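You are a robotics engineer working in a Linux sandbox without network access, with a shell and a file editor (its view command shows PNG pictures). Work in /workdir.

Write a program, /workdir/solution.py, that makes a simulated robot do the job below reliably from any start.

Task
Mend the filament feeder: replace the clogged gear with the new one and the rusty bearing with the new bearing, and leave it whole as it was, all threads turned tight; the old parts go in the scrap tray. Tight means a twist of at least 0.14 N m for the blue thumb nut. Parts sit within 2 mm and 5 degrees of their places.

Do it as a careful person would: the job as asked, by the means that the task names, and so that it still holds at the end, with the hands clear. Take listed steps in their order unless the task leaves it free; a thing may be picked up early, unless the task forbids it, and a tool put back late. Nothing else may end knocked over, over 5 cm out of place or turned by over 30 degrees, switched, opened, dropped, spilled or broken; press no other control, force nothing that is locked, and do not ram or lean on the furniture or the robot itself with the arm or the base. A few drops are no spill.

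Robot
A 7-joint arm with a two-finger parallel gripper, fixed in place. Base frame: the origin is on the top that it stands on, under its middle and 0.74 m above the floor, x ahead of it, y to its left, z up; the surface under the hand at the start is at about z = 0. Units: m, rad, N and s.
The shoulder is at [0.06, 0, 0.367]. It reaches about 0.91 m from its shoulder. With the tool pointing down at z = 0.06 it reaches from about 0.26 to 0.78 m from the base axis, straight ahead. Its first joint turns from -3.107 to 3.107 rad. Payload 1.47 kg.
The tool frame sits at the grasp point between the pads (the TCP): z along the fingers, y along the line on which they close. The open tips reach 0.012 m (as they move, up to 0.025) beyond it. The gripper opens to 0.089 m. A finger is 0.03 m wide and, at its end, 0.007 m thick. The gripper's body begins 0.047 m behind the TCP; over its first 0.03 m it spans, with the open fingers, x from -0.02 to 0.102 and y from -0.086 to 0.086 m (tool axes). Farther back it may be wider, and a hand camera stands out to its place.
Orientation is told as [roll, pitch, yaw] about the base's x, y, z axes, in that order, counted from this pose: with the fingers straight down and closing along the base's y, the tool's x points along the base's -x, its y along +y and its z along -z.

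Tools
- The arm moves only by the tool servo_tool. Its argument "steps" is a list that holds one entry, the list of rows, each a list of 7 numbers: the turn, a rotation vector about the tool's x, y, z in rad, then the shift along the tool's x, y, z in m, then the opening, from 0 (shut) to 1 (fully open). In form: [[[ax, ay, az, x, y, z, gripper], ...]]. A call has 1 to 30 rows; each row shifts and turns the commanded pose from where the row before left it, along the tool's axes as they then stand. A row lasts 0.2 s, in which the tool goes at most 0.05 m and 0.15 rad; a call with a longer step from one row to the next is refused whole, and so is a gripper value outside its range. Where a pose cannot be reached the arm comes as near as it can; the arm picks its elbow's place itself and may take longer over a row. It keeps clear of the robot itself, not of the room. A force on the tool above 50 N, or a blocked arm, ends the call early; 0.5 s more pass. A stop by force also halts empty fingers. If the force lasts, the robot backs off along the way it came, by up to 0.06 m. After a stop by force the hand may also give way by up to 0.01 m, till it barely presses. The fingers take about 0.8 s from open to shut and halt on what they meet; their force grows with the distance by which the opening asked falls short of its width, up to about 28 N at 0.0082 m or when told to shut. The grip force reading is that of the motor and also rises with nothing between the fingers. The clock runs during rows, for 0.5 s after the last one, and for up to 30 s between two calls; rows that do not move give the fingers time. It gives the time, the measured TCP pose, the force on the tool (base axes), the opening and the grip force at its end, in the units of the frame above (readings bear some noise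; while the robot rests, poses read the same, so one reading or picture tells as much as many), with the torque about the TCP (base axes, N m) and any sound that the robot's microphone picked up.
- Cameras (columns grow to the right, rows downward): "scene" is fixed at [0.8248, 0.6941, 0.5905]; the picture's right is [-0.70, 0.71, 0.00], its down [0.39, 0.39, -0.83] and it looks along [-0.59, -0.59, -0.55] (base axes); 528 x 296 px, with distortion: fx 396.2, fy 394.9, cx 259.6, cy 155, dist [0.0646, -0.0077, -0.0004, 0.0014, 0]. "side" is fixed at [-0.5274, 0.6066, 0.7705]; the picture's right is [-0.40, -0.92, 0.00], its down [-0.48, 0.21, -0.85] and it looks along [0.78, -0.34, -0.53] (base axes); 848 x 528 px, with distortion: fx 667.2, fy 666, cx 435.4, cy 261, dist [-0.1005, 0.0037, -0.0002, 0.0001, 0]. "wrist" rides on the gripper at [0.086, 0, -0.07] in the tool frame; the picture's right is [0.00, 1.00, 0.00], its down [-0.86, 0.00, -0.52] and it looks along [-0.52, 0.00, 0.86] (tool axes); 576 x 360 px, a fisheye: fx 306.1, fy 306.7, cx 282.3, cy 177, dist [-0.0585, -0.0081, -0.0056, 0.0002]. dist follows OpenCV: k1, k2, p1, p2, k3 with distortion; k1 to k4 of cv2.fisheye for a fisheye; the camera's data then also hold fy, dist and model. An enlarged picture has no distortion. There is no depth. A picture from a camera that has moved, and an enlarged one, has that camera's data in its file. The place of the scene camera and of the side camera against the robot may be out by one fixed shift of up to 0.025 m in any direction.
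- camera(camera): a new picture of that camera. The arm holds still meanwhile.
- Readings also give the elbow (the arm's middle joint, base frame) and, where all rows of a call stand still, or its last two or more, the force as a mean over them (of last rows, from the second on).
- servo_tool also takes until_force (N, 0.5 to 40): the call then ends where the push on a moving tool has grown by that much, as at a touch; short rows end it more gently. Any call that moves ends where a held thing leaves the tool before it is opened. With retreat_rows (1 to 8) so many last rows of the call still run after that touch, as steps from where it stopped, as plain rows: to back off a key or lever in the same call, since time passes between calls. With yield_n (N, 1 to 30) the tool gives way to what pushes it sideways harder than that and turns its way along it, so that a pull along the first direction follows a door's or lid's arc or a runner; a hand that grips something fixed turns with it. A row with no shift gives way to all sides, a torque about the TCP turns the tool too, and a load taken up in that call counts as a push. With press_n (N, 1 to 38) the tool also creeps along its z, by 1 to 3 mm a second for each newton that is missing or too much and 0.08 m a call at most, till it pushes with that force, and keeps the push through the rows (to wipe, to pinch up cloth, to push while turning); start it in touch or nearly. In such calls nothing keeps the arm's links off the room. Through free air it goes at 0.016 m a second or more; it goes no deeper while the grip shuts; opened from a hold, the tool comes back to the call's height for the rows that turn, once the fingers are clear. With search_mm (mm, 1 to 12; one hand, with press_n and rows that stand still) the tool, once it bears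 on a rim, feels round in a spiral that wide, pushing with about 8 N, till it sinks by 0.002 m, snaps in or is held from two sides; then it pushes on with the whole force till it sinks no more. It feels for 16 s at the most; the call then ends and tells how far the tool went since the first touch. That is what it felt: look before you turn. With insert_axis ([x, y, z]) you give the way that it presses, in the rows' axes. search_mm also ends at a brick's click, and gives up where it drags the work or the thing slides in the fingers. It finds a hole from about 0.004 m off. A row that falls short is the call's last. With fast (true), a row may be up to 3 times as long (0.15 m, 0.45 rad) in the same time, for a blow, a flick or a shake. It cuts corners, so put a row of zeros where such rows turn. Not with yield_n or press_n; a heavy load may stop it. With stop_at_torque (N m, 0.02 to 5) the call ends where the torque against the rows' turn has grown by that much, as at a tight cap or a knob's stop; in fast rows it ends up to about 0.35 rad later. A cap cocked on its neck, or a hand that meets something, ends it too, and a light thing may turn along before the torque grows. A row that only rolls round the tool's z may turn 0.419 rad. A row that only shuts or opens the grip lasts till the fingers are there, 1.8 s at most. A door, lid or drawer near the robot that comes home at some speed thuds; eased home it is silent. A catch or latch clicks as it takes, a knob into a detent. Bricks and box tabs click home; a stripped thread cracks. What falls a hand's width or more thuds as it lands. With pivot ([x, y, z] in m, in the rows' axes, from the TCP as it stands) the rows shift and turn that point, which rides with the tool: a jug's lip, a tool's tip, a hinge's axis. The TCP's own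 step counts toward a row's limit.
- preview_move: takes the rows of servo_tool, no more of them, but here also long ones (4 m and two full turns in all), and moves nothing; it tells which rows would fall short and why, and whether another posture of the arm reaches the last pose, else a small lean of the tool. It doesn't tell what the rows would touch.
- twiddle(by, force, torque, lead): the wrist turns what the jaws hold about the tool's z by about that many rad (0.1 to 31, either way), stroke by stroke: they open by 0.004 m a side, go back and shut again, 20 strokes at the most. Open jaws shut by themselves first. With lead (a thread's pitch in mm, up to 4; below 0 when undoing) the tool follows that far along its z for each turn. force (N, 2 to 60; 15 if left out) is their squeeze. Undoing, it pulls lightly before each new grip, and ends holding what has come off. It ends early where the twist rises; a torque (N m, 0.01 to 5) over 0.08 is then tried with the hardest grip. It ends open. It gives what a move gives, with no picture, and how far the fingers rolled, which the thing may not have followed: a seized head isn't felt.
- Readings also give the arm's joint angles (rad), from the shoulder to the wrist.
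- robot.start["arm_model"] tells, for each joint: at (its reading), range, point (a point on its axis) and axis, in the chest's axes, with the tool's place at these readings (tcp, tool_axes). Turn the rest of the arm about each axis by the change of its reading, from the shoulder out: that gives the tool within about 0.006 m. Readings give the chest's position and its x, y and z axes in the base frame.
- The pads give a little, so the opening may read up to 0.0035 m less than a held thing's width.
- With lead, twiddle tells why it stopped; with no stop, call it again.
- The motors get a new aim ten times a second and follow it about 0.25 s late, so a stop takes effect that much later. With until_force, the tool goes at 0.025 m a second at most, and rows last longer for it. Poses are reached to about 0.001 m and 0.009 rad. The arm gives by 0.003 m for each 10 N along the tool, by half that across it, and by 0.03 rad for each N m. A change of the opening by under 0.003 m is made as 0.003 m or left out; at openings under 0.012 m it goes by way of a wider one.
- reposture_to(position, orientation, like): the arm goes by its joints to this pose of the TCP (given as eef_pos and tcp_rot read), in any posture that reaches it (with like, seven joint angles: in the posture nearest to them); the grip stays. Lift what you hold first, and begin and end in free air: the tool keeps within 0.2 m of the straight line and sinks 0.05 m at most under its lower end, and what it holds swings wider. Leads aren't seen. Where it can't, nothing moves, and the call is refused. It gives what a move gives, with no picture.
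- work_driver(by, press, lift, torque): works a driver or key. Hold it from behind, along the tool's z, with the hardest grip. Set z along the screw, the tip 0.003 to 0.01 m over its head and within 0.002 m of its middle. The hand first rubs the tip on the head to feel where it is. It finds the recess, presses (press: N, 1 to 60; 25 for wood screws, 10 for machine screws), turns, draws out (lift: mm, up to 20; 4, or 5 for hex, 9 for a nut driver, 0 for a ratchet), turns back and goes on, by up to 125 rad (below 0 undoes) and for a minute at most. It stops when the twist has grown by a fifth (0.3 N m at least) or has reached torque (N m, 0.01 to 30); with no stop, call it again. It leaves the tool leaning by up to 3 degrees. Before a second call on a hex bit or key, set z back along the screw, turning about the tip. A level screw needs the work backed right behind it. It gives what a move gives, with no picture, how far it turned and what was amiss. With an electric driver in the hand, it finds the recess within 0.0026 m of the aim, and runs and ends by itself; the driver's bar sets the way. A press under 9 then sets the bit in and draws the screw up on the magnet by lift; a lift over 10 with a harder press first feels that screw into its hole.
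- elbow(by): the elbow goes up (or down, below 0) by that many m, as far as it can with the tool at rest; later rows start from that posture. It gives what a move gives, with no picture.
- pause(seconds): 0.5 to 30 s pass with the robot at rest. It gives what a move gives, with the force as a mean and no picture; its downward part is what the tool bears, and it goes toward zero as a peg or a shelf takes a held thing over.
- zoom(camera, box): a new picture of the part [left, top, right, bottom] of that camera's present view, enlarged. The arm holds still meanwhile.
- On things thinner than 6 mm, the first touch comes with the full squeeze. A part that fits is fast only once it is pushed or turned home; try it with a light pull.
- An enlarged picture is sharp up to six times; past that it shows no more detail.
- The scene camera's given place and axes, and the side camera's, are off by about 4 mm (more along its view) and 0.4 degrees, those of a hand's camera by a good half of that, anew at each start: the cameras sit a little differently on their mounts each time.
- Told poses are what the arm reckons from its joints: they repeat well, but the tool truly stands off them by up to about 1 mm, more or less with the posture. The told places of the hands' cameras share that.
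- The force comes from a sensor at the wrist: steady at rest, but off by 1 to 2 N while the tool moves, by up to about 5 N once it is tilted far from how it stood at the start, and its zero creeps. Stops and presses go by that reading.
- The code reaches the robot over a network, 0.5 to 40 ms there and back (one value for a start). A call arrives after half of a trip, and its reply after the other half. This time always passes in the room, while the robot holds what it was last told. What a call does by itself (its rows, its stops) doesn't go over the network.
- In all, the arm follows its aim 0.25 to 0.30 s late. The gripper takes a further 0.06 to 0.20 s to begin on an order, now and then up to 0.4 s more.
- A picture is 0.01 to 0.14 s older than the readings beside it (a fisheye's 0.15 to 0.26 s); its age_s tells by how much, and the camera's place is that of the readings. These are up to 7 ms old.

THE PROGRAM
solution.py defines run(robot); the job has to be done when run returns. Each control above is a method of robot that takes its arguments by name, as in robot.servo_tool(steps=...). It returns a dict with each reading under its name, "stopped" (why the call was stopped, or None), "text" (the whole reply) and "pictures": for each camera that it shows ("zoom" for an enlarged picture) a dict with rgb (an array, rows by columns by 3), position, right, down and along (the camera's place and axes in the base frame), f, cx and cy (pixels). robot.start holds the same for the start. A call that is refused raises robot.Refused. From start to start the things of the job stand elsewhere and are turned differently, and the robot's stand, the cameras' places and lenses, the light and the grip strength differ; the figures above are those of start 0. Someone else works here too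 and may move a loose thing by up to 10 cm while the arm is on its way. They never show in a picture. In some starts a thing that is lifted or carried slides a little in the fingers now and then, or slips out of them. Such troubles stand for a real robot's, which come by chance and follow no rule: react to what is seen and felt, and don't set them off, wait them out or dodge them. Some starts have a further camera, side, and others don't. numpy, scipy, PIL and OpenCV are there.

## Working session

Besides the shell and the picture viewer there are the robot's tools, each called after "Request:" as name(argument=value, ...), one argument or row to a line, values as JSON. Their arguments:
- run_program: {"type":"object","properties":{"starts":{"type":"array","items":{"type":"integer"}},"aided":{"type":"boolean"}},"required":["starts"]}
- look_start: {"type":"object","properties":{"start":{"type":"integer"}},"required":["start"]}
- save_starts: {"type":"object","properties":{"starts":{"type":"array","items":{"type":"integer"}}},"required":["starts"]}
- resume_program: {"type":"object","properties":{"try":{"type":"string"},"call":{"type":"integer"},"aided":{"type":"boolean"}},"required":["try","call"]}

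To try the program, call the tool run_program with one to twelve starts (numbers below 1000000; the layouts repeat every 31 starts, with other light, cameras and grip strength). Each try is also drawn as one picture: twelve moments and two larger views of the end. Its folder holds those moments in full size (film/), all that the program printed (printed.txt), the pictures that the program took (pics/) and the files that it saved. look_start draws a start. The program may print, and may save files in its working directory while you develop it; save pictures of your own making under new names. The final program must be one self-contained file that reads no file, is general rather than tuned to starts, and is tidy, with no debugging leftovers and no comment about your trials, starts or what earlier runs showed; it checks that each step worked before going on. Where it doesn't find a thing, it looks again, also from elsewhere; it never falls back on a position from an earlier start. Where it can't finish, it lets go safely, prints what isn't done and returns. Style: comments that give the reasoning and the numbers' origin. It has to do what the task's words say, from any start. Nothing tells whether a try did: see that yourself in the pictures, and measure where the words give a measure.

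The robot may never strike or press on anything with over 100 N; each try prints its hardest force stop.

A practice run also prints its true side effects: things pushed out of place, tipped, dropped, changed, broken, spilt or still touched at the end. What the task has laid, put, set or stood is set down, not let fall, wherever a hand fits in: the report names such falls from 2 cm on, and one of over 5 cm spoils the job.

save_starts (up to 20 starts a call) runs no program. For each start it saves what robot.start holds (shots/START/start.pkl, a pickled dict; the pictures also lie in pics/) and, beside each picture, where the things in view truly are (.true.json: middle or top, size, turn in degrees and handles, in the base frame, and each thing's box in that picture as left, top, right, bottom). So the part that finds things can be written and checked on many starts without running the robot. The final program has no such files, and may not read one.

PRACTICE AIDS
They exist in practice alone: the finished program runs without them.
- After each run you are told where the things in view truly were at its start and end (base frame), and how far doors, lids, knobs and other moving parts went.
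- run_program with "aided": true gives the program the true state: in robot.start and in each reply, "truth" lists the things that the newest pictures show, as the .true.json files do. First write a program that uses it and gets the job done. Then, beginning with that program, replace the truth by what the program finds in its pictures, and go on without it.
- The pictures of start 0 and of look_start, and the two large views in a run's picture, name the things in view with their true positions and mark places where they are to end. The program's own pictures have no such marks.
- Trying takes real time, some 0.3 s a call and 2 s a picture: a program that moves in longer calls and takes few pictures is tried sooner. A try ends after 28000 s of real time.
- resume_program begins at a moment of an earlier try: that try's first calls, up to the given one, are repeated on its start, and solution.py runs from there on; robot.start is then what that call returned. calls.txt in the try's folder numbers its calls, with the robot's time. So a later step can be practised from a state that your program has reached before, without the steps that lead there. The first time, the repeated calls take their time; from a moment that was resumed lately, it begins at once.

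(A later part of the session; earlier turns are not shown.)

```bash
cd /workdir && cat src/f_job.py
```

```text
# ---------------------------------------------------------------------------------------------
# The job
# ---------------------------------------------------------------------------------------------

ATTEMPTS = 12               # for one step; standing a fallen part up uses up to four of them
THREAD_LEAD = 1 * MM / (2 * np.pi)
THREAD_LENGTH = 6 * MM      # a nut slides down its stud till it is that far from its seat
STROKE = 4.0                # one turning stroke, half of it to either side of the wrist's middle
TIGHT = 0.14                # N m, as asked for
SEAT_TOLERANCE = 1.5 * MM   # the 2 mm allowed, less the error of a touch
PAD_PUSH = 14               # N: the pads slip from about 16 N on
HOME_PUSH = 37              # N: push fits go home with 35 N at the most


class Job:
    def __init__(self, robot):
        self.arm = Arm(robot)
        self.eyes = Eyes(robot, self.arm)
        self.refused = robot.Refused
        self.scene = None
        self.knob, self.cover, self.old_gear = (Thing(kind, 0, True) for kind in (KNOB, COVER, OLD_GEAR))
        self.nuts = [Thing(NUT, x, True) for x in (-STUD_X, STUD_X)]
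        self.old_bearing = Thing(OLD_BEARING, PIN_X, True)
        self.new_gear, self.new_bearing = Thing(NEW_GEAR), Thing(NEW_BEARING, PIN_X)
        self.tray = Thing(TRAY)
        self.failed_grips = []
        self.idle_twist = 0.0       # what the sensor reads with open fingers

    def steps(self):
        """The bearing leaves no room for the fingers at the gear: it goes out first and in last."""
        yield "find the feeder", self.find_feeder
        for thing in (self.new_gear, self.new_bearing, self.tray):
            yield f"find the {thing.kind.name}", partial(self.eyes.find, thing)
        for part in (self.knob, *self.nuts, self.cover):
            yield f"take off the {part.kind.name}", partial(self.lay_aside, part)
        yield "find the rusty bearing", self.find_bearing_side
        for part in (self.old_bearing, self.old_gear):
            yield f"take out the {part.kind.name}", partial(self.take_out, part)
        for part in (self.new_gear, self.new_bearing, self.cover, *self.nuts, self.knob):
            yield f"fit the {part.kind.name}", partial(self.mount, part)
        for part in (self.old_bearing, self.old_gear):
            yield f"see that the {part.kind.name} is in the scrap tray", partial(self.scrap, part)

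    def attempt(self, step):
        self.failed_grips = []
        for _ in range(ATTEMPTS):
            try:
                self.withdraw()
                return step()
            except (Retry, self.refused) as trouble:
                print(f"Again: {trouble}.")
        raise GiveUp(f"it failed {ATTEMPTS} times")

    def withdraw(self):
        """Get the hand up and clear, letting go of whatever it was not meant to carry."""
        if not self.arm.held and self.arm.opening == 0:
            self.arm.open(self.arm.reading["opening"] + 8 * MM)
        self.arm.rise()

    def let_go(self):
        """Empty the hand and raise it. What it holds goes down on bare table, failing that on
        whatever is below."""
        arm = self.arm
        with contextlib.suppress(GiveUp):
            self.attempt(lambda: arm.held and self.put_on_table())
        if arm.held:
            with contextlib.suppress(Retry, self.refused):
                arm.move(arm.pose.at_height(0), 2 * MM, until_force=2.5)
                arm.open(arm.grip.width + 10 * MM)
                arm.rise()

    # Finding -----------------------------------------------------------------------------------

    def find_feeder(self):
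        things = [self.knob, *self.nuts, self.cover, self.old_gear, self.old_bearing,
                  self.new_gear, self.new_bearing, self.tray]
        self.scene = self.eyes.scene = Scene(self.eyes.measure_feeder(), things)

    def find_bearing_side(self):
        """Closed, the feeder looks the same from both ends. Open, the rust shows which is which."""
        feeder = self.scene.feeder
        outer_ring = circle(9.75 * MM, FOOT_HEIGHT[OLD_BEARING] + OLD_BEARING.height)
        for viewpoint in self.eyes.viewpoints(feeder.at([0, 0, PIN_TOP]), self.old_bearing):
            self.eyes.go(viewpoint)
            view = self.eyes.zoom(feeder.at([0, 0, PIN_TOP]), 45 * MM)
            ahead, behind = (view.sample(view.mask(RUST), feeder.moved(x=x).at(outer_ring)).mean()
                             for x in (PIN_X, -PIN_X))
            if abs(ahead - behind) > 0.35:
                self.scene.feeder = feeder if ahead > behind else feeder.turned(z=np.pi)
                self.old_bearing.pose = self.scene.seat(self.old_bearing)
                return
        raise Retry("the rusty bearing does not show")

    # Taking ------------------------------------------------------------------------------------

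    def over_seat(self, part):
        """The hand over a part's post: closing across the feeder, where the other posts leave
        room; for a nut, with the wrist in the middle of its range."""
        seat = self.scene.seat(part)
        middle = from_polar(*bearing_of(seat.p), TRAVEL_HEIGHT)
        return middle if part.kind is NUT else middle.turned(z=wrap(middle.yaw - seat.yaw, np.pi))

    def take(self, part):
        """Get the part into the fingers from wherever it is."""
        if self.arm.held is part:
            return
        if not part.fitted:
            self.eyes.find(part, doubted=len(self.failed_grips) % 3 == 2)
            offset = part.pose.p - self.scene.seat(part).p
            part.fitted = length(offset[:2]) < 3 * MM and part.pose.tilt < 0.2
        (self.take_off if part.fitted else self.pick_up)(part)
        part.fitted = False
        self.arm.rise()

    def grip_on_post(self, part, tips):
        """Grip a part on its post, with the fingertips that far above its seat."""
        arm, kind = self.arm, part.kind
        hand = self.over_seat(part).at_height(FOOT_HEIGHT[kind] + tips + tip_reach(kind.width))
        arm.travel(hand)
        arm.open(kind.width + 12 * MM)
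        part.fitted = False     # till the fingers have found it; otherwise the eyes must
        arm.lower(hand)
        if not arm.shut_on(kind.width):
            raise Retry(f"the {kind.name} is not on its post")
        part.fitted = True
        arm.hold(part, self.scene.seat(part))

    def take_off(self, part):
        arm, kind = self.arm, part.kind
        # Over the cover, turning fingers need more room; the tight bearing needs all of the pads.
        self.grip_on_post(part, {NUT: 3 * MM, OLD_BEARING: -0.5 * MM}.get(kind, TIP_GAP))
        if kind is NUT:
            lifted = self.unscrew()
            arm.hold(part, self.scene.seat(part).moved(z=THREAD_LENGTH + lifted))
        if kind in (OLD_BEARING, NEW_BEARING):
            arm.wiggle(-8 * MM)
        if kind in (OLD_BEARING, NEW_BEARING, KNOB):
            arm.wiggle(-9 * MM)
        # Slowly while it is on the post, so that it cannot cock and jam.
        clear = POST_TOP + arm.grip.p[2] + kind.height / 2
        arm.move(arm.pose.at_height(max(arm.pose.p[2], clear) + 2 * MM), 3 * MM)

    def pick_up(self, part):
        arm, kind = self.arm, part.kind

        def failures(pose):
            return sum(length(pose.p - failed.p) < 8 * MM and length(rotvec(pose.R.T @ failed.R)) < 0.5
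                       for failed in self.failed_grips)

        options = [option.dearer(failures(option.pose)) for option in grips(kind, part.pose)]
        _, hand, width, opening = self.scene.choose(options, part)
        self.failed_grips.append(hand)      # till it has worked
        arm.travel(hand.moved(z=-RUN_UP))
        arm.open(opening)
        arm.lower(hand.moved(z=-RUN_UP))
        if not self.eyes.still_there(part):
            raise Retry(f"the {kind.name} is no longer where it was")
        arm.lower(hand, 2 * MM)
        if not arm.shut_on(width):
            raise Retry(f"the fingers missed the {kind.name}")
        self.failed_grips.clear()
        arm.hold(part, part.pose)

    # Putting down ------------------------------------------------------------------------------

    def set_down(self, hand, opening):
        """Lower the held thing till it bears, and let it go.

        An unseen slide makes it touch early by up to 12 mm; the cover may also have swung.
        """
        arm, thing = self.arm, self.arm.held
        swing, slide = (thing.kind.length - thing.kind.width) / 2, 12 * MM
        arm.lower(hand.at_height(hand.p[2] + swing + slide))
        if not any(way and arm.move(Pose(arm.pose.p - way * UP, hand.R), step, until_force=force)
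                   for way, step, force in [(swing, 4 * MM, 5), (slide + 6 * MM, 1 * MM, 2.5)]):
            raise Retry(f"nothing bears the {thing.kind.name}")
        self.scene.put(thing, arm.measured @ arm.grip)
        arm.move(Pose(arm.pose.p + 0.3 * MM * UP, hand.R))     # so that the pads do not drag it
        arm.open(opening)
        arm.rise()

    def put_on_table(self):
        """Stand the held thing on bare table near the feeder, with room for the fingers round it."""
        arm, scene, thing = self.arm, self.scene, self.arm.held

        def spare():
            scene.update(self.eyes.view())
            return scene.depth(scene.bare) - thing.kind.length / 2

        pitch, _ = arm.grip.way_down()
        arm.rest()
        room, radius = spare(), bearing_of(scene.cells)[1]
        cost = 2 * length(scene.cells - scene.feeder.p) + 30 * np.maximum(0, 40 * MM - room)
        usable = np.flatnonzero((room > 15 * MM) & (0.29 + 0.2 * max(pitch, 0) < radius) & (radius < 0.62))
        spots = [(cost[i], scene.cells[i]) for i in usable[np.argsort(cost[usable])][:3000:25]]
        options = [option.dearer(strain_to_stand_up(thing.kind, option.pose @ arm.grip))
                   for option in set_downs(arm.grip, pitch, spots, 0.0)]
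        _, hand, _, opening = scene.choose(options, thing)
        arm.travel(hand)
        if spare()[scene.cell(hand.at(arm.grip.p))] < 8 * MM:
            raise Retry("the spot on the table is no longer free")
        self.set_down(hand, opening)

    def lay_aside(self, part):
        self.take(part)
        self.put_on_table()

    def shows_in_tray(self, part):
        """Whether the part lies where it was left, with the tray's red floor round it."""
        place = part.pose.p
        floor = circle(17 * MM, TRAY_FLOOR) + place * [1, 1, 0]
        for viewpoint in self.eyes.viewpoints(place, part)[:2]:
            self.eyes.go(viewpoint)
            view = self.eyes.zoom(place, 35 * MM, part)
            if view.share(PALE_RED, floor) > 0.6 and any(
                    view.outlines(look, place, 12 * MM) for look in part.kind.looks):
                return True
        return False

    def scrap(self, part):
        """See to it that an old part lies in the tray."""
        arm, tray = self.arm, self.tray
        loose = not (part.fitted or arm.held is part)
        if loose and self.shows_in_tray(part):
            return
        self.eyes.find(tray)
        if loose:       # it may have rolled in the tray, or have been moved with it
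            self.eyes.find(part)
            if (abs(tray.pose.local(part.pose.p)) < TRAY.size / 2).all():
                return
        self.take(part)
        # Clear of the walls, and of the middle, so that there is room for the next part as well.
        # A tray close to the arm's foot is only reached with the hand leaning outward.
        options = []
        for pitch in (0.0, -0.35):
            spots = [(5 * abs(y) + 5 * abs(abs(x) - 20 * MM) - 2 * pitch, tray.pose.at([x, y, 0]))
                     for x in np.linspace(-45, 45, 13) * MM for y in np.linspace(-30, 30, 9) * MM]
            options += set_downs(arm.grip, pitch, spots, TRAY_FLOOR)
        _, hand, _, opening = self.scene.choose(options, part)
        arm.travel(hand)
        spot = hand.moved(*arm.grip.p).at_height(TRAY_FLOOR).p
        if self.eyes.zoom(spot, 25 * MM).share(PALE_RED, spot + circle(13 * MM)) < 0.75:
            raise Retry("the tray is no longer where it was")
        self.set_down(hand, opening)
        if not self.shows_in_tray(part):
            raise Retry(f"the {part.kind.name} does not show in the tray")

    def take_out(self, part):
        """Scrap an old part. Once it is off the feeder, trouble with it does not hold up the repair."""
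        with contextlib.suppress(GiveUp):
            self.attempt(partial(self.scrap, part))
        if part.fitted:
            raise GiveUp(f"the {part.kind.name} does not come off")
        self.let_go()

    # Fitting -----------------------------------------------------------------------------------

    def mount(self, part):
        arm, kind = self.arm, part.kind
        if arm.held:        # after a mishap it may sit anyhow in the fingers: take it anew
            self.put_on_table()
        self.take(part)
        if not arm.grip.fit_to_mount():
            raise Retry(f"the {kind.name} needs a straighter grip")
        arm.sounds.clear()
        self.slide_on(part)
        part.fitted, part.pose = True, self.scene.seat(part)
        if kind is NUT:
            self.screw_down()
        gap = self.wring_down(part) if kind is NEW_BEARING else self.feel_gap(part)
        if kind is KNOB and abs(gap) < 3 * MM:
            gap -= self.snap_on()
        if abs(gap) > SEAT_TOLERANCE:
            raise Retry(f"the {kind.name} is not down on its seat")
        arm.rise()

    def slide_on(self, part):
        """Bring the held part down its post as far as it slides, feeling for the bore if need be."""
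        arm, kind = self.arm, part.kind
        # The thread, the press fit and the knob's catch begin that far above the seat.
        rest = FOOT_HEIGHT[kind] + {NUT: THREAD_LENGTH, NEW_BEARING: 11 * MM, KNOB: 1 * MM}.get(kind, 0)
        way = (PIN_TOP if kind is NEW_BEARING else POST_TOP) - rest
        x, _, foot = arm.grip.at([0, 0, -kind.height / 2])

        def short():
            """A part that has slid in the fingers stops early too, but not by as much."""
            return arm.measured.p[2] - foot - rest > min(0.42 * way, 10 * MM)

        hand = self.over_seat(part).moved(x=-x).at_height(rest + way + foot + 3 * MM)
        arm.travel(hand)
        arm.lower(hand, 3 * MM)
        for _ in range(3):
            if not arm.feel(arm.pose.p[2] - foot - rest + 4 * MM, 6):
                break
            if not short():
                return
            arm.feel_round()
        raise Retry(f"the {kind.name} does not go on its post")

    def feel_gap(self, part):
        """Let the part go and touch its top lightly. Gives how far it stands above its seat."""
        arm, kind = self.arm, part.kind
        opening = 0.0 if kind is KNOB else min(14 * MM, kind.width - 5 * MM)    # astride the post
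        home = FOOT_HEIGHT[kind] + kind.height + tip_reach(opening)
        hand, start = self.over_seat(part), 8 * MM
        if kind is NEW_BEARING:     # it may still stand 11 mm high; keep the fingers off the gear
            hand, start = Pose(hand.p + 2 * MM * self.scene.feeder.R[:, 0], hand.R), 13 * MM
        arm.open(kind.width + 10 * MM)
        arm.move(arm.pose.at_height(home + start + 6 * MM), 8 * MM)
        arm.open(opening)
        arm.lower(hand.at_height(home + start))
        if not arm.feel(start + 4 * MM, 3):
            raise Retry(f"the {kind.name} is not on its post")
        return arm.measured.p[2] - home

    def wring_down(self, bearing):
        """Twist the held bearing down its pin, gripping it anew as the pads creep. Gives the gap
        that is left. Fingertips astride the pin are no help: half open, they buckle at 20 N."""
        arm = self.arm
        gap = arm.pose.at(arm.grip.p)[2] - bearing.pose.p[2]
        for _ in range(6):
            if arm.held is None:
                self.grip_on_post(bearing, gap + 3 * MM)
            arm.wiggle(gap + PAD_PUSH * GIVE)
            arm.wiggle(0)
            arm.move(arm.pose.at_height(arm.measured.p[2]))
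            gap = self.feel_gap(bearing)
            if gap < SEAT_TOLERANCE / 2:
                break
        return gap

    def snap_on(self):
        """Push on the touched knob with shut fingers till its catch is heard. Gives how far it sank."""
        arm = self.arm
        top, idle = arm.measured.p[2], arm.reading["wrist_force"][2]
        for _ in range(25):
            if "snap" in str(arm.sounds):
                return top - arm.measured.p[2]
            if arm.reading["wrist_force"][2] - idle > HOME_PUSH:
                break
            arm.follow([arm.pose.moved(z=3 * GIVE)])
        raise Retry("the knob has not snapped on")

    # Threads -----------------------------------------------------------------------------------

    def regrip_nut(self, hand, roll):
        """Let the nut go, and grip it again with the hand rolled from that pose by that angle."""
        arm = self.arm
        arm.open(NUT.width + 8 * MM)
        now = wrap(hand.yaw - arm.pose.yaw)
        arm.move(hand.turned(z=now))
        arm.roll(roll - now)
        self.idle_twist = arm.twist
        if not arm.shut_on(NUT.width):
            raise Retry("the thumb nut is not on its stud")

    def unscrew(self):
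        """Undo the gripped nut till a light pull lifts it. Gives how far that pull has lifted it."""
        arm, hand = self.arm, self.arm.pose
        lead = STROKE * THREAD_LEAD
        for risen in np.arange(0, 2 * THREAD_LENGTH, lead):
            self.regrip_nut(hand.moved(z=-min(risen, THREAD_LENGTH)), STROKE / 2)
            arm.roll(-STROKE, -lead)
            height = arm.measured.p[2]
            if risen + lead > THREAD_LENGTH and not arm.feel(-4 * MM, 4):
                return arm.measured.p[2] - height
        raise Retry("the thumb nut does not come off")

    def screw_down(self):
        """Run the nut down its thread, stroke by stroke, till it is tight."""
        arm = self.arm
        seated = from_polar(*bearing_of(self.scene.seat(arm.held).p),
                            FOOT_HEIGHT[NUT] + 3 * MM + tip_reach(NUT.width))
        arm.roll(STROKE / 2, STROKE / 2 * THREAD_LEAD)      # the thread takes it before it is let go
        arm.open(NUT.width + 8 * MM)
        left = THREAD_LENGTH - STROKE / 2 * THREAD_LEAD
        for _ in range(20):     # twice the strokes that the thread is long
            hand = seated.moved(z=-max(left, 0))
            self.regrip_nut(hand, -STROKE / 2)
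            # Half speed near the seat, where the stop by torque has to act in time.
            stopped = arm.roll(STROKE, STROKE * THREAD_LEAD, 0.41 if left > 1.3 * MM else 0.2,
                               stop_at_torque=0.12)
            left -= (wrap(hand.yaw - arm.pose.yaw) + STROKE / 2) * THREAD_LEAD
            if stopped and self.tighten(seated.moved(z=-max(left, 0))):
                return
        raise Retry("the thumb nut does not get tight")

    def tighten(self, hand):
        """Turn the nut on by small steps and read the twist after each. Tells whether it is tight.

        On its seat the twist grows by 0.04 N m a step, till the pads slip at about twice what is
        asked for. Slipping pads make the readings scatter, so their median counts.
        """
        self.regrip_nut(hand, -0.4)
        twists = []
        for _ in range(16):
            self.arm.roll(0.04)
            twists.append(self.arm.twist - self.idle_twist)
            if len(twists) >= 3 and min(twists[-3:]) > 1.5 * TIGHT:
                return True
            if len(twists) >= 5 and max(twists) < 0.5 * TIGHT:
                return False
        return np.median(twists[-8:]) > TIGHT + 0.01


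def run(robot):
    job = Job(robot)
    steps = list(job.steps())
    for index, (_, step) in enumerate(steps):
        try:
            job.attempt(step)
        except GiveUp as reason:
            job.let_go()
            print(f"Stopped, as {reason}. Not done: {'; '.join(name for name, _ in steps[index:])}.")
            return
    print("The feeder is mended and the old parts are in the scrap tray.")
```

```bash
cd /workdir && cat src/a_geom.py src/c_arm.py
```

```text
"""Mend the filament feeder: new gear and bearing in, the old ones into the scrap tray.

The feeder comes apart from the top (knob, thumb nuts, cover, bearing, gear) and goes together in
the reverse order. Things are found by their colour and measured by fitting their known shape to
their outlines in the hand camera's pictures. Each step is checked by sight or by touch and is
done again if it failed.

Units are m, rad, N and s. Sizes of the feeder and its parts are measures of the things
themselves; where they stand is always taken from the pictures.
"""
import contextlib
import itertools
from dataclasses import dataclass, replace
from functools import partial
from typing import NamedTuple

import cv2
import numpy as np
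from scipy import ndimage
from scipy.optimize import least_squares
from scipy.spatial.transform import Rotation

MM = 0.001
UP = np.array([0.0, 0.0, 1.0])


class Retry(Exception):
    """A step went wrong in a way that a fresh attempt can mend."""


class OutOfReach(Retry):
    """The arm stopped short of a pose."""


class GiveUp(Exception):
    """The job cannot be finished."""


# ---------------------------------------------------------------------------------------------
# Geometry
# ---------------------------------------------------------------------------------------------

def turn(x=0.0, y=0.0, z=0.0):
    """The matrix of a rotation vector."""
    return Rotation.from_rotvec([x, y, z]).as_matrix()


def rotvec(matrix):
    return Rotation.from_matrix(matrix).as_rotvec()


def wrap(angle, period=2 * np.pi):
    return (angle + period / 2) % period - period / 2


def length(vector):
    return np.linalg.norm(vector, axis=-1)


class Pose:
    """A place p and axes R (as columns), in the base frame unless said otherwise."""

    def __init__(self, p, R=None):
        self.p = np.array(p, float)
        self.R = np.eye(3) if R is None else R

    def at(self, local):
        return self.p + np.asarray(local) @ self.R.T

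    def local(self, points):
        return (points - self.p) @ self.R

    def moved(self, x=0.0, y=0.0, z=0.0):
        """Shifted along its own axes."""
        return Pose(self.at([x, y, z]), self.R)

    def turned(self, x=0.0, y=0.0, z=0.0):
        """Turned about its own axes."""
        return Pose(self.p, self.R @ turn(x, y, z))

    def at_height(self, z):
        return Pose([*self.p[:2], z], self.R)

    def __matmul__(self, inner):
        return Pose(self.at(inner.p), self.R @ inner.R)

    def inverse(self):
        return Pose(-self.p @ self.R, self.R.T)

    @property
    def yaw(self):
        return np.arctan2(self.R[1, 0], self.R[0, 0])

    @property
    def tilt(self):
        """The angle between its z and the vertical line."""
        return np.arccos(min(1.0, abs(self.R[2, 2])))


BASE = Pose([0, 0, 0])


class Solid:
    """A body made of boxes, each given as (x from, x to, y from, y to, z from, z to) in mm."""

    def __init__(self, boxes):
        boxes = np.array(boxes, float) * MM
        self.low, self.high = boxes[:, 0::2], boxes[:, 1::2]

    def clearance(self, pose, points, most=10 * MM):
        """How near the nearest point comes, up to a limit; below zero where one is inside."""
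        local = pose.local(points)
        local = local[((local > self.low.min(0) - most) & (local < self.high.max(0) + most)).all(1), None]
        return np.maximum(self.low - local, local - self.high).max(2).min(initial=most)

    def hides(self, pose, eye, points, margin=0.0):
        """For each point, whether the line of sight from the eye passes through or by a box."""
        start = pose.local(eye)
        ray = (pose.local(points) - start)[:, None] + 1e-12
        first, second = (self.low - margin - start) / ray, (self.high + margin - start) / ray
        enter, leave = np.minimum(first, second).max(2), np.maximum(first, second).min(2)
        return ((enter < leave) & (leave > 0) & (enter < 1)).any(1)

    def tops(self, spacing):
        """Points all over the upper faces: what a hand that comes from above can meet."""
        points = []
        for low, high in zip(self.low, self.high):
            x, y = (np.linspace(low[i], high[i], 2 + int((high[i] - low[i]) / spacing))
                    for i in range(2))
            points += itertools.product(x, y, high[2:])
        return np.array(points)


def rim(size, corner, z):
    """Points round a level rectangle with rounded corners."""
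    half = np.array(size[:2]) / 2 - corner
    points = []
    for quarter, signs in enumerate([(1, 1), (-1, 1), (-1, -1), (1, -1)]):
        angles = (quarter + np.linspace(0, 1, 13)) * np.pi / 2
        points += list(half * signs + corner * np.c_[np.cos(angles), np.sin(angles)])
    filled = np.vstack([np.linspace(a, b, 1 + int(length(b - a) / (4 * MM)), endpoint=False)
                        for a, b in zip(points, np.roll(points, -1, 0))])
    return np.c_[filled, np.full(len(filled), z)]


def circle(radius, z=0.0):
    return rim([2 * radius] * 2, radius, z)


# ---------------------------------------------------------------------------------------------
# The things of the job
# ---------------------------------------------------------------------------------------------

@dataclass(frozen=True)
class Colour:
    """Ranges of hue (degrees) and saturation, which shadow and exposure hardly change."""
    hue: tuple
    saturation: tuple
    dark: tuple = None          # range of brightness, against that of most of the picture
    polished: bool = False      # such metal may also mirror the lamp
    common: bool = False        # the feeder or the fingers have it too
    gap: float = 0.0            # a band that wide, of teeth or of mirrored table, may cross it


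# The limits lie about half way to the nearest other colour. Red things have hue 3, rust and the
# feeder's stand 19, brass 41, the cover 46. The table (214) and the nuts (219) differ by their
# saturation, 0.3 against 0.67; grey things take up to 0.27 from the colour of the light.
RED = Colour((-30, 12), (0.28, 1.0))
PALE_RED = Colour((-45, 12), (0.12, 1.0))   # the tray's floor, where the lamp may glare
RUST = Colour((11, 32), (0.25, 0.68), common=True)
YELLOW = Colour((26, 90), (0.25, 1.0))
BRASS = Colour((26, 90), (0.25, 1.0), polished=True, gap=4 * MM)
DEEP_BLUE = Colour((205, 245), (0.48, 1.0))
BLUE = Colour((195, 240), (0.25, 1.0))      # a nut from afar, paled by blur
TABLE = Colour((195, 235), (0.13, 0.54))
BENCH = Colour((90, 235), (0.13, 1.0))      # the table, or the green block for spares
GREY = Colour((-180, 180), (0.0, 0.35), dark=(0.22, 0.75), common=True)     # deep shade has 0.13
BLACK = Colour((-180, 180), (0.0, 0.4), dark=(0.0, 0.75), common=True, gap=6 * MM)
WARM = Colour((-60, 120), (0.0, 1.0))       # more red than blue


class Kind:
    """Shape (mm) and colour of a sort of thing; its frame is at its middle, z along its bore.

    Where only a ring on its faces has the colour, `ring` is that ring's outer diameter.
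    """

    def __init__(self, name, colour, size, corner=None, ring=None, either_way_up=True):
        self.name, self.colour, self.either_way_up = name, colour, either_way_up
        self.size = np.array(size) * MM
        self.length, self.width, self.height = self.size
        self.round = corner is None
        corner = self.width / 2 if self.round else corner * MM
        self.body = np.vstack([rim(self.size, corner, side * self.height / 2) for side in (1, -1)])
        self.ring = ring and circle(ring * MM / 2, self.height / 2)
        self.solid = Solid([np.outer(size, [-0.5, 0.5]).ravel()])
        self.span = ring * MM if ring else 2 * length(self.body).max()
        self.tolerance = 0.35 * MM + 0.01 * self.span       # a true outline's misfit stays under it
        self.looks = [self]                                 # the ways in which it can be told

    def coloured_points(self, pose, eye):
        """Points whose hull is the coloured patch seen from the eye."""
        if self.ring is None:
            return pose.at(self.body)
        return pose.at(self.ring * [1, 1, np.sign(pose.local(eye)[2])])


KNOB = Kind("hand knob", RED, (28, 28, 14), either_way_up=False)
NUT = Kind("thumb nut", DEEP_BLUE, (22, 22, 13), either_way_up=False)
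NUT_BUSH = Kind("its brass bush", WARM, (22, 22, 13), ring=8.0)     # sharp even in shade
COVER = Kind("cover", YELLOW, (110, 36, 9), corner=4)
NEW_BEARING = Kind("new bearing", RED, (22, 22, 11), ring=17.4)     # only its seal has a colour
NEW_GEAR = Kind("new gear", BRASS, (14, 14, 15))
OLD_BEARING = Kind("rusty bearing", RUST, (22, 22, 11))
OLD_GEAR = Kind("clogged gear", BLACK, (14, 14, 15))
# Rust blends into the tray's red, and the black gear into its own shadow.
OLD_BEARING.looks.append(Kind("its seal", GREY, (22, 22, 11), ring=17.4))
OLD_GEAR.looks.append(Kind("its lit part", replace(GREY, gap=BLACK.gap), (14, 14, 15)))
OLD_GEAR.tolerance *= 1.8       # up to 3 mm of its unlit side may be missing
TRAY = Kind("scrap tray", RED, (130, 100, 28), corner=10)
TRAY.solid = Solid([(-65, 65, -50, 50, -14, -11),                                 # floor, walls
                    (-65, 65, -50, -47, -14, 14), (-65, 65, 47, 50, -14, 14),
                    (-65, -62, -50, 50, -14, 14), (62, 65, -50, 50, -14, 14)])
TRAY_FLOOR = 4 * MM

# The feeder's frame lies on the table under the shaft, with x along the cover.
STUD_X, PIN_X = 45 * MM, 20 * MM
POST_TOP, PIN_TOP, PLATE_TOP = 88 * MM, 65 * MM, 49 * MM
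FOOT_HEIGHT = {KNOB: 78 * MM, NUT: 76 * MM, COVER: 67 * MM, OLD_BEARING: 51 * MM,
               NEW_BEARING: 51 * MM, OLD_GEAR: PLATE_TOP, NEW_GEAR: PLATE_TOP}
FEEDER = Solid([(-50, 50, -35, 35, 0, 5), (-72, 72, -12, 12, 0, 6),             # stand, tabs
                (-26, 26, -26, 26, 0, 20), (-21, 21, -21, 21, 0, 44),           # pocket, motor
                (-55, 55, -20, 20, 44, 49), (-3, 3, -3, 3, 49, 88),             # plate, shaft
                (-50, -40, -5, 5, 49, 88), (40, 50, -5, 5, 49, 88),             # studs
                (16, 24, -4, 4, 49, 65)])                                       # bearing pin
LEVELS = (COVER.height, PLATE_TOP, FOOT_HEIGHT[NUT])        # where else a fallen part may lie
ROBOT_PLATE = Solid([(-145, 145, -125, 205, 70, 100)])      # the arm's mount, in the base frame


@dataclass(eq=False)
class Thing:
    kind: Kind
    seat_x: float = 0.0     # where along the feeder it belongs
    fitted: bool = False    # whether it is thought to be on its post
    pose: Pose = None       # where it was last seen or put


# ---------------------------------------------------------------------------------------------
# The arm
# ---------------------------------------------------------------------------------------------

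# Link sizes as the robot's arm model gives them; both long links have a kink at the elbow.
SHOULDER = np.array([0.06, 0.0, 0.367])
UPPER_ARM, UPPER_KINK = np.hypot(0.293, 0.0525), np.arctan2(0.0525, 0.293)
FOREARM, FORE_KINK = np.hypot(0.3425, 0.0775), np.arctan2(0.0775, 0.3425)
WRIST_BACK, WRIST_ASIDE = 0.247, 0.076

FINGERS_DOWN = np.diag([1.0, -1.0, -1.0])       # tool axes with the hand camera towards +x
ZERO_ORIENTATION = np.diag([-1.0, 1.0, -1.0])   # tool axes where roll, pitch and yaw read zero
FULL_OPENING = 89 * MM
PAD_HALF_WIDTH, PAD_THICKNESS = 15 * MM, 7 * MM
HAND_BOXES = [(-22, 22, -48, 48, -75, -41), (0, 102, -15, 15, -110, -60),            # body, camera
              (-50, 50, -50, 50, -170, -75), (-125, 125, -125, 125, -300, -170)]    # wrist, joints
GIVE = 0.3 * MM             # of the arm along the fingers, for each N
PITCH_RANGE = (-0.6, 0.95)  # camera side down, then up: beyond it camera or wrist meet the table
TRAVEL_HEIGHT = 0.145       # the fingertips then pass 28 mm over the knob
UPRIGHT_REACH = 0.66        # from the shoulder's axis, with the fingers straight down at that height
ROW_TURN = 0.14             # a row may turn by 0.15


def tip_reach(opening):
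    """How far the fingertips stand beyond the TCP; they move on an arc."""
    return np.interp(opening / MM, [0, 14, 22, 36, 45, 60, 89],
                     [24.2, 25.0, 25.1, 24.4, 23.5, 20.9, 12.1]) * MM


def finger_boxes(least, most):
    """The room that the fingers take up, in the tool frame, at openings from least to most."""
    tips, inner, outer = tip_reach(least) / MM, least / 2 / MM, most / 2 / MM
    boxes = []
    # Pad, finger and links: half width, thickness, and from where to where above the tips.
    for half, thick, low, high in [(15, 7, 0, 40), (9, 13, 7, 40), (10, 20, 40, 47),
                                   (10, 33, 47, 56), (10, 50, 56, 100)]:
        boxes += [(-half, half, inner, outer + thick, tips - high, tips - low),
                  (-half, half, -outer - thick, -inner, tips - high, tips - low)]
    return boxes


def bearing_of(point):
    """Azimuth and distance of a point round the shoulder's axis."""
    x, y, _ = np.transpose(point - SHOULDER)
    return np.arctan2(y, x), np.hypot(x, y)


def from_polar(azimuth, radius, z, pitch=0.0, bank=0.0, roll=0.0):
    """A tool pose as the arm sees it: pitch points the fingers outward, and at zero roll the
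    camera is on the outer side and the last joint in the middle of its range."""
    heading = turn(z=azimuth)
    lean = Rotation.from_euler("YXZ", [-pitch, -bank, -roll]).as_matrix()
    return Pose([*(SHOULDER + radius * heading[:, 0])[:2], z], heading @ lean @ FINGERS_DOWN)


def to_polar(pose):
    azimuth, radius = bearing_of(pose.p)
    lean = Rotation.from_matrix(turn(z=-azimuth) @ pose.R @ FINGERS_DOWN).as_euler("YXZ")
    return np.array([azimuth, radius, pose.p[2], *-lean])


def arc(start, end, step):
    """The rows' poses from one polar pose to another, at most a step apart."""
    def poses(count):
        return [from_polar(*point) for point in np.linspace(start, end, count + 1)]

    rows_to_a_tenth = max(max(length(b.p - a.p) / step, length(rotvec(a.R.T @ b.R)) / ROW_TURN)
                          for a, b in itertools.pairwise(poses(10)))
    return poses(int(10 * rows_to_a_tenth) + 1)[1:]


def arm_triangle(pose):
    """With the elbow up: the wrist's place from the shoulder, how far the elbow is ahead of the
    vertical (an angle), and the angle between the two long links."""
    inward = pose.R[:, :2] @ (pose.R[:, :2].T @ ((SHOULDER - pose.p) * [1, 1, 0]))
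    wrist = pose.at([0, 0, -WRIST_BACK]) + WRIST_ASIDE * inward / length(inward) - SHOULDER
    span = length(wrist)
    at_shoulder, at_elbow = np.arccos(np.clip(
        [(UPPER_ARM ** 2 + span ** 2 - FOREARM ** 2) / (2 * UPPER_ARM * span),
         (UPPER_ARM ** 2 + FOREARM ** 2 - span ** 2) / (2 * UPPER_ARM * FOREARM)], -1, 1))
    return wrist, np.arctan2(length(wrist[:2]), wrist[2]) - at_shoulder, at_elbow


def strain(pose):
    """A cost for how ill a pose suits the arm; infinite where it is out of reach."""
    wrist, ahead, _ = arm_triangle(pose)
    pitch, bank, roll = to_polar(pose)[3:]
    stretched = length(wrist) > UPPER_ARM + FOREARM - 10 * MM
    folded = length(wrist[:2]) < 0.14       # the elbow's range ends at 0.134
    behind = -UPPER_ARM * np.sin(ahead)     # a wall may stand close behind the shoulder
    if stretched or folded or behind > 0.125 or abs(roll) > 2.3:
        return np.inf
    swing = abs(bank) * max(0, pitch - 0.4)     # of the elbow, with the wrist nearly straight
    return (0.03 * roll ** 2 + 0.3 * pitch ** 2 + 0.6 * bank ** 2 + 4 * swing
            + 10 * max(0, behind - 0.04))


class Grip(Pose):
    """How a thing sits in the hand: its pose in the tool frame, centred between the pads."""

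    def __init__(self, kind, pose):
        super().__init__(pose.p * [1, 0, 1], pose.R)
        self.kind = kind
        self.by_faces = abs(self.R[1, 2]) > 0.7
        self.width = kind.height if self.by_faces else kind.width
        self.lean = np.arctan2(self.R[0, 2], -self.R[2, 2])     # of its top, towards the camera

    def contact(self):
        """How much of the thing's side the pads cover."""
        if self.by_faces:
            line = np.array([0, 0, self.kind.width])
        else:
            line = self.R[:, 2] * self.kind.height
        x, _, z = (self.p + np.outer(np.linspace(-0.5, 0.5, 30), line)).T
        beside = abs(x) < PAD_HALF_WIDTH + (self.kind.length - self.kind.width) / 2
        return np.mean(beside & (z < tip_reach(self.width))) * length(line)

    def fit_to_mount(self):
        """Whether a part can go on its post as it is held: straight, in the pads' middle, and
        with its foot no higher than the fingertips."""
        x, _, foot = self.at([0, 0, -self.kind.height / 2])
        return (self.R[2, 2] < -np.cos(0.1) and abs(x) < 3.5 * MM and self.contact() > 4 * MM
                and foot > tip_reach(self.width) - 1.5 * MM)

    def way_down(self):
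        """The hand's pitch that sets the thing down, and a cost for what is left to do.

        A thing let go within 25 degrees of upright settles flat. One that is too far over is set
        on its rim, as is one held by its faces, and the next grip stands it up. Scrap may lie anyhow.
        """
        if self.by_faces or self.kind in (OLD_GEAR, OLD_BEARING):
            return 0.0, 1.3
        lean = wrap(self.lean, np.pi if self.kind.either_way_up else 2 * np.pi)
        pitch = np.clip(lean, *PITCH_RANGE)
        if abs(lean - pitch) < 0.45:
            return pitch, 2 * abs(lean - pitch) + 0.3 * pitch ** 2
        lean -= np.sign(lean) * np.pi / 2
        pitch = np.clip(lean, *PITCH_RANGE)
        return pitch, 2.5 + 4 * abs(lean - pitch)


class Arm:
    """Moves the tool and keeps the commanded pose, from which the robot's rows count."""

    def __init__(self, robot):
        self.robot = robot
        self.reading = robot.start
        self.pose = self.measured
        self.opening = FULL_OPENING     # as asked for; zero while it holds something
        self.sounds = []
        self.held = None                # the thing in the fingers ...
        self.grip = None                # ... and how it sits there

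    @property
    def measured(self):
        orientation = Rotation.from_euler("xyz", self.reading["tcp_rot"]).as_matrix()
        return Pose(self.reading["eef_pos"], orientation @ ZERO_ORIENTATION)

    def spans(self, width):
        """Whether the fingers stand as they do on a thing that wide; the pads give by 3.5 mm."""
        return -3.5 * MM < self.reading["opening"] - width < 1.5 * MM

    def row_to(self, goal):
        """The next row. The robot reads four decimals; what that cuts off goes into the row after."""
        row = np.r_[rotvec(self.pose.R.T @ goal.R), self.pose.local(goal.p)].round(4)
        self.pose = self.pose.moved(*row[3:]).turned(*row[:3])
        return [*row.tolist(), float(self.opening / FULL_OPENING)]

    def follow(self, path, **options):
        """Go through the poses, one to a row. Tells whether a touch or twist ended it early."""
        for first in range(0, len(path), 30):
            start = self.pose.p
            rows = [self.row_to(pose) for pose in path[first:first + 30]]
            self.reading = self.robot.servo_tool(steps=[rows], **options)
            self.sounds.append(self.reading.get("heard"))
            stopped, short = self.reading["stopped"], "out of reach" in self.reading["text"]
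            if stopped and "as was asked" in stopped:       # it halts on the rows' line
                way = (self.pose.p - start) / max(length(self.pose.p - start), 1e-9)
                self.pose = Pose(start + way * (way @ (self.measured.p - start)), self.pose.R)
            elif stopped or short:
                self.pose = self.measured
            if self.held and not self.spans(self.grip.width):
                lost, self.held = self.held, None
                lost.pose = (self.pose @ self.grip).at_height(lost.kind.height / 2)
                lost.fitted = False
                raise Retry(f"the {lost.kind.name} left the fingers")
            if short:
                raise OutOfReach("the arm falls short")
            if stopped and ("limit" in stopped or "blocked" in stopped):
                raise Retry("the hand has met something")
            if stopped:
                return True
        return False

    def move(self, goal, step=0.02, **options):
        """Go straight to the goal by steps of at most that length, each of 0.2 s."""
        start = self.pose
        shift, twist = goal.p - start.p, rotvec(start.R.T @ goal.R)
        count = int(max(length(shift) / step, length(twist) / ROW_TURN)) + 1
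        return self.follow([Pose(start.p + shift * share, start.R @ turn(*twist * share))
                            for share in np.arange(1, count + 1) / count], **options)

    def feel(self, distance, force, step=1 * MM):
        """Go along the fingers till they meet that force. Tells whether they did.

        A stop acts a row late, and the arm is stiff by 3 N for each mm: hence the short rows.
        """
        return self.move(self.pose.moved(z=distance), step, until_force=force)

    def feel_round(self):
        """From a touch, rub round with 8 N in a spiral up to 4 mm wide, till the held thing sinks
        or is held from the side. The turns lie 1 mm apart, which the chamfers bridge."""
        touch, middle = self.measured.p[2], self.pose.moved(z=8 * GIVE)
        for turns in np.sqrt(np.arange(64)) / 2:
            self.follow([middle.moved(*turn(z=2 * np.pi * turns)[:, 0] * turns * MM)])
            place = self.measured.p
            if place[2] < touch - 1.3 * MM or length((place - self.pose.p)[:2]) > 3 * MM:
                break
        self.follow([Pose(self.measured.p, middle.R)])

    def lower(self, goal, step=4 * MM):
        """Go to a pose that should be free, ready to stop, and take up the joints' play there."""
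        if self.move(goal, step, until_force=5):
            raise Retry("something is in the way of the hand")
        self.rest()
        for _ in range(4):
            error = goal.p - self.measured.p
            if length(error) > 6 * MM:
                raise Retry("the arm is off its course")
            if length(error) > 0.5 * MM:    # a full correction would overshoot
                self.follow([Pose(self.pose.p + 0.6 * error, goal.R)] * 2)

    def rest(self):
        """Stand for 0.7 s: the arm catches up, and the next picture is not an older one."""
        self.follow([self.pose])

    def rise(self):
        """Draw back along the fingers, then go straight up to the height of travel."""
        if self.pose.p[2] > TRAVEL_HEIGHT - 2 * MM:
            return
        if self.pose.tilt > 0.05:
            self.move(self.pose.moved(z=-30 * MM), 6 * MM)
        self.move(self.pose.at_height(TRAVEL_HEIGHT), 10 * MM if self.held else 20 * MM)
        # Where the robot has shifted its aim by itself in a contact, that shows in free air.
        if length(self.measured.p - self.pose.p) > 2 * MM:
            self.rest()
            self.pose = Pose(self.measured.p, self.pose.R)

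    def travel(self, goal):
        """Go over everything to a pose at the height of travel or above, in an arc round the
        shoulder, so that the arm neither folds up nor rolls the wrist towards its limit."""
        self.rise()
        if abs(self.reading["joint angles"][2]) > 0.6:      # the elbow has crept off to one side
            azimuth, radius = bearing_of(self.pose.p)
            with contextlib.suppress(self.robot.Refused):   # the next travel tries again
                self.unfold(azimuth, np.clip(radius, 0.27, UPRIGHT_REACH), max(self.pose.p[2], 0.16))
        start, end = to_polar(self.pose), to_polar(goal.at_height(max(goal.p[2], TRAVEL_HEIGHT)))
        # A steep pitch near the arm takes the wrist through straight, where any turn to the side
        # swings the elbow far out: pitch on the spot.
        upright = [point * [1, 1, 1, 0, 1, 1] for point in (start, end)
                   if point[3] > 0.5 and point[1] < UPRIGHT_REACH]
        step = 0.015 if self.held else 0.03     # what slips at speed rolls far
        poses = [pose for leg in itertools.pairwise([start, *upright, end]) for pose in arc(*leg, step)]
        self.follow(poses + poses[-1:] * 2)

    def unfold(self, azimuth, radius, z):
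        """Take up the elbow-up posture, fingers down and camera outward, from any other."""
        goal = from_polar(azimuth, radius, z)
        self.move(self.pose.at_height(max(self.pose.p[2], z)))
        _, ahead, at_elbow = arm_triangle(goal)
        shoulder, elbow = ahead - UPPER_KINK, np.pi - at_elbow + UPPER_KINK + FORE_KINK
        joints = np.array([azimuth, shoulder, 0, elbow, 0, np.pi - shoulder - elbow, 0])
        self.reading = self.robot.reposture_to(
            position=goal.p.tolist(), orientation=[0, 0, float(wrap(azimuth + np.pi))],
            like=joints.tolist())
        self.pose = self.measured if self.reading["stopped"] else goal
        self.rest()

    def roll(self, angle, advance=0.0, step=0.41, **options):
        """Turn about the fingers' line and advance along it, as on a thread."""
        count = int(abs(angle) / step) + 1
        return self.follow([self.pose.moved(z=advance * share).turned(z=angle * share)
                            for share in np.arange(1, count + 1) / count], **options)

    def wiggle(self, advance):
        """Twist the held thing to and fro while it advances: the friction of a tight fit then
        acts mostly round the post, and little of it is left for the pads to pull or push against.

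        At more than 0.2 rad a pad that holds the bearing would meet the gear.
        """
        bore = self.pose.moved(x=self.grip.p[0])
        angles = [0.2, 0.2, -0.2, -0.2] * 7 + [0, 0]
        self.follow([bore.turned(z=angle).moved(x=-self.grip.p[0], z=advance * (row + 1) / 30)
                     for row, angle in enumerate(angles)])

    def open(self, opening):
        self.held = None
        opening = min(opening, FULL_OPENING)
        if opening != self.opening:
            self.opening = opening
            self.rest()

    def shut_on(self, width):
        """Shut with the whole force. Tells whether a thing of that width is in the fingers."""
        self.opening = 0.0
        self.rest()
        if not self.spans(width):       # the gripper is late now and then
            self.follow([self.pose] * 3)
        return self.spans(width)

    def hold(self, thing, pose):
        """Note that the fingers have shut on a thing at that pose."""
        self.held, self.grip = thing, Grip(thing.kind, self.measured.inverse() @ pose)

    @property
    def twist(self):
        return self.reading["moment"][2]
```

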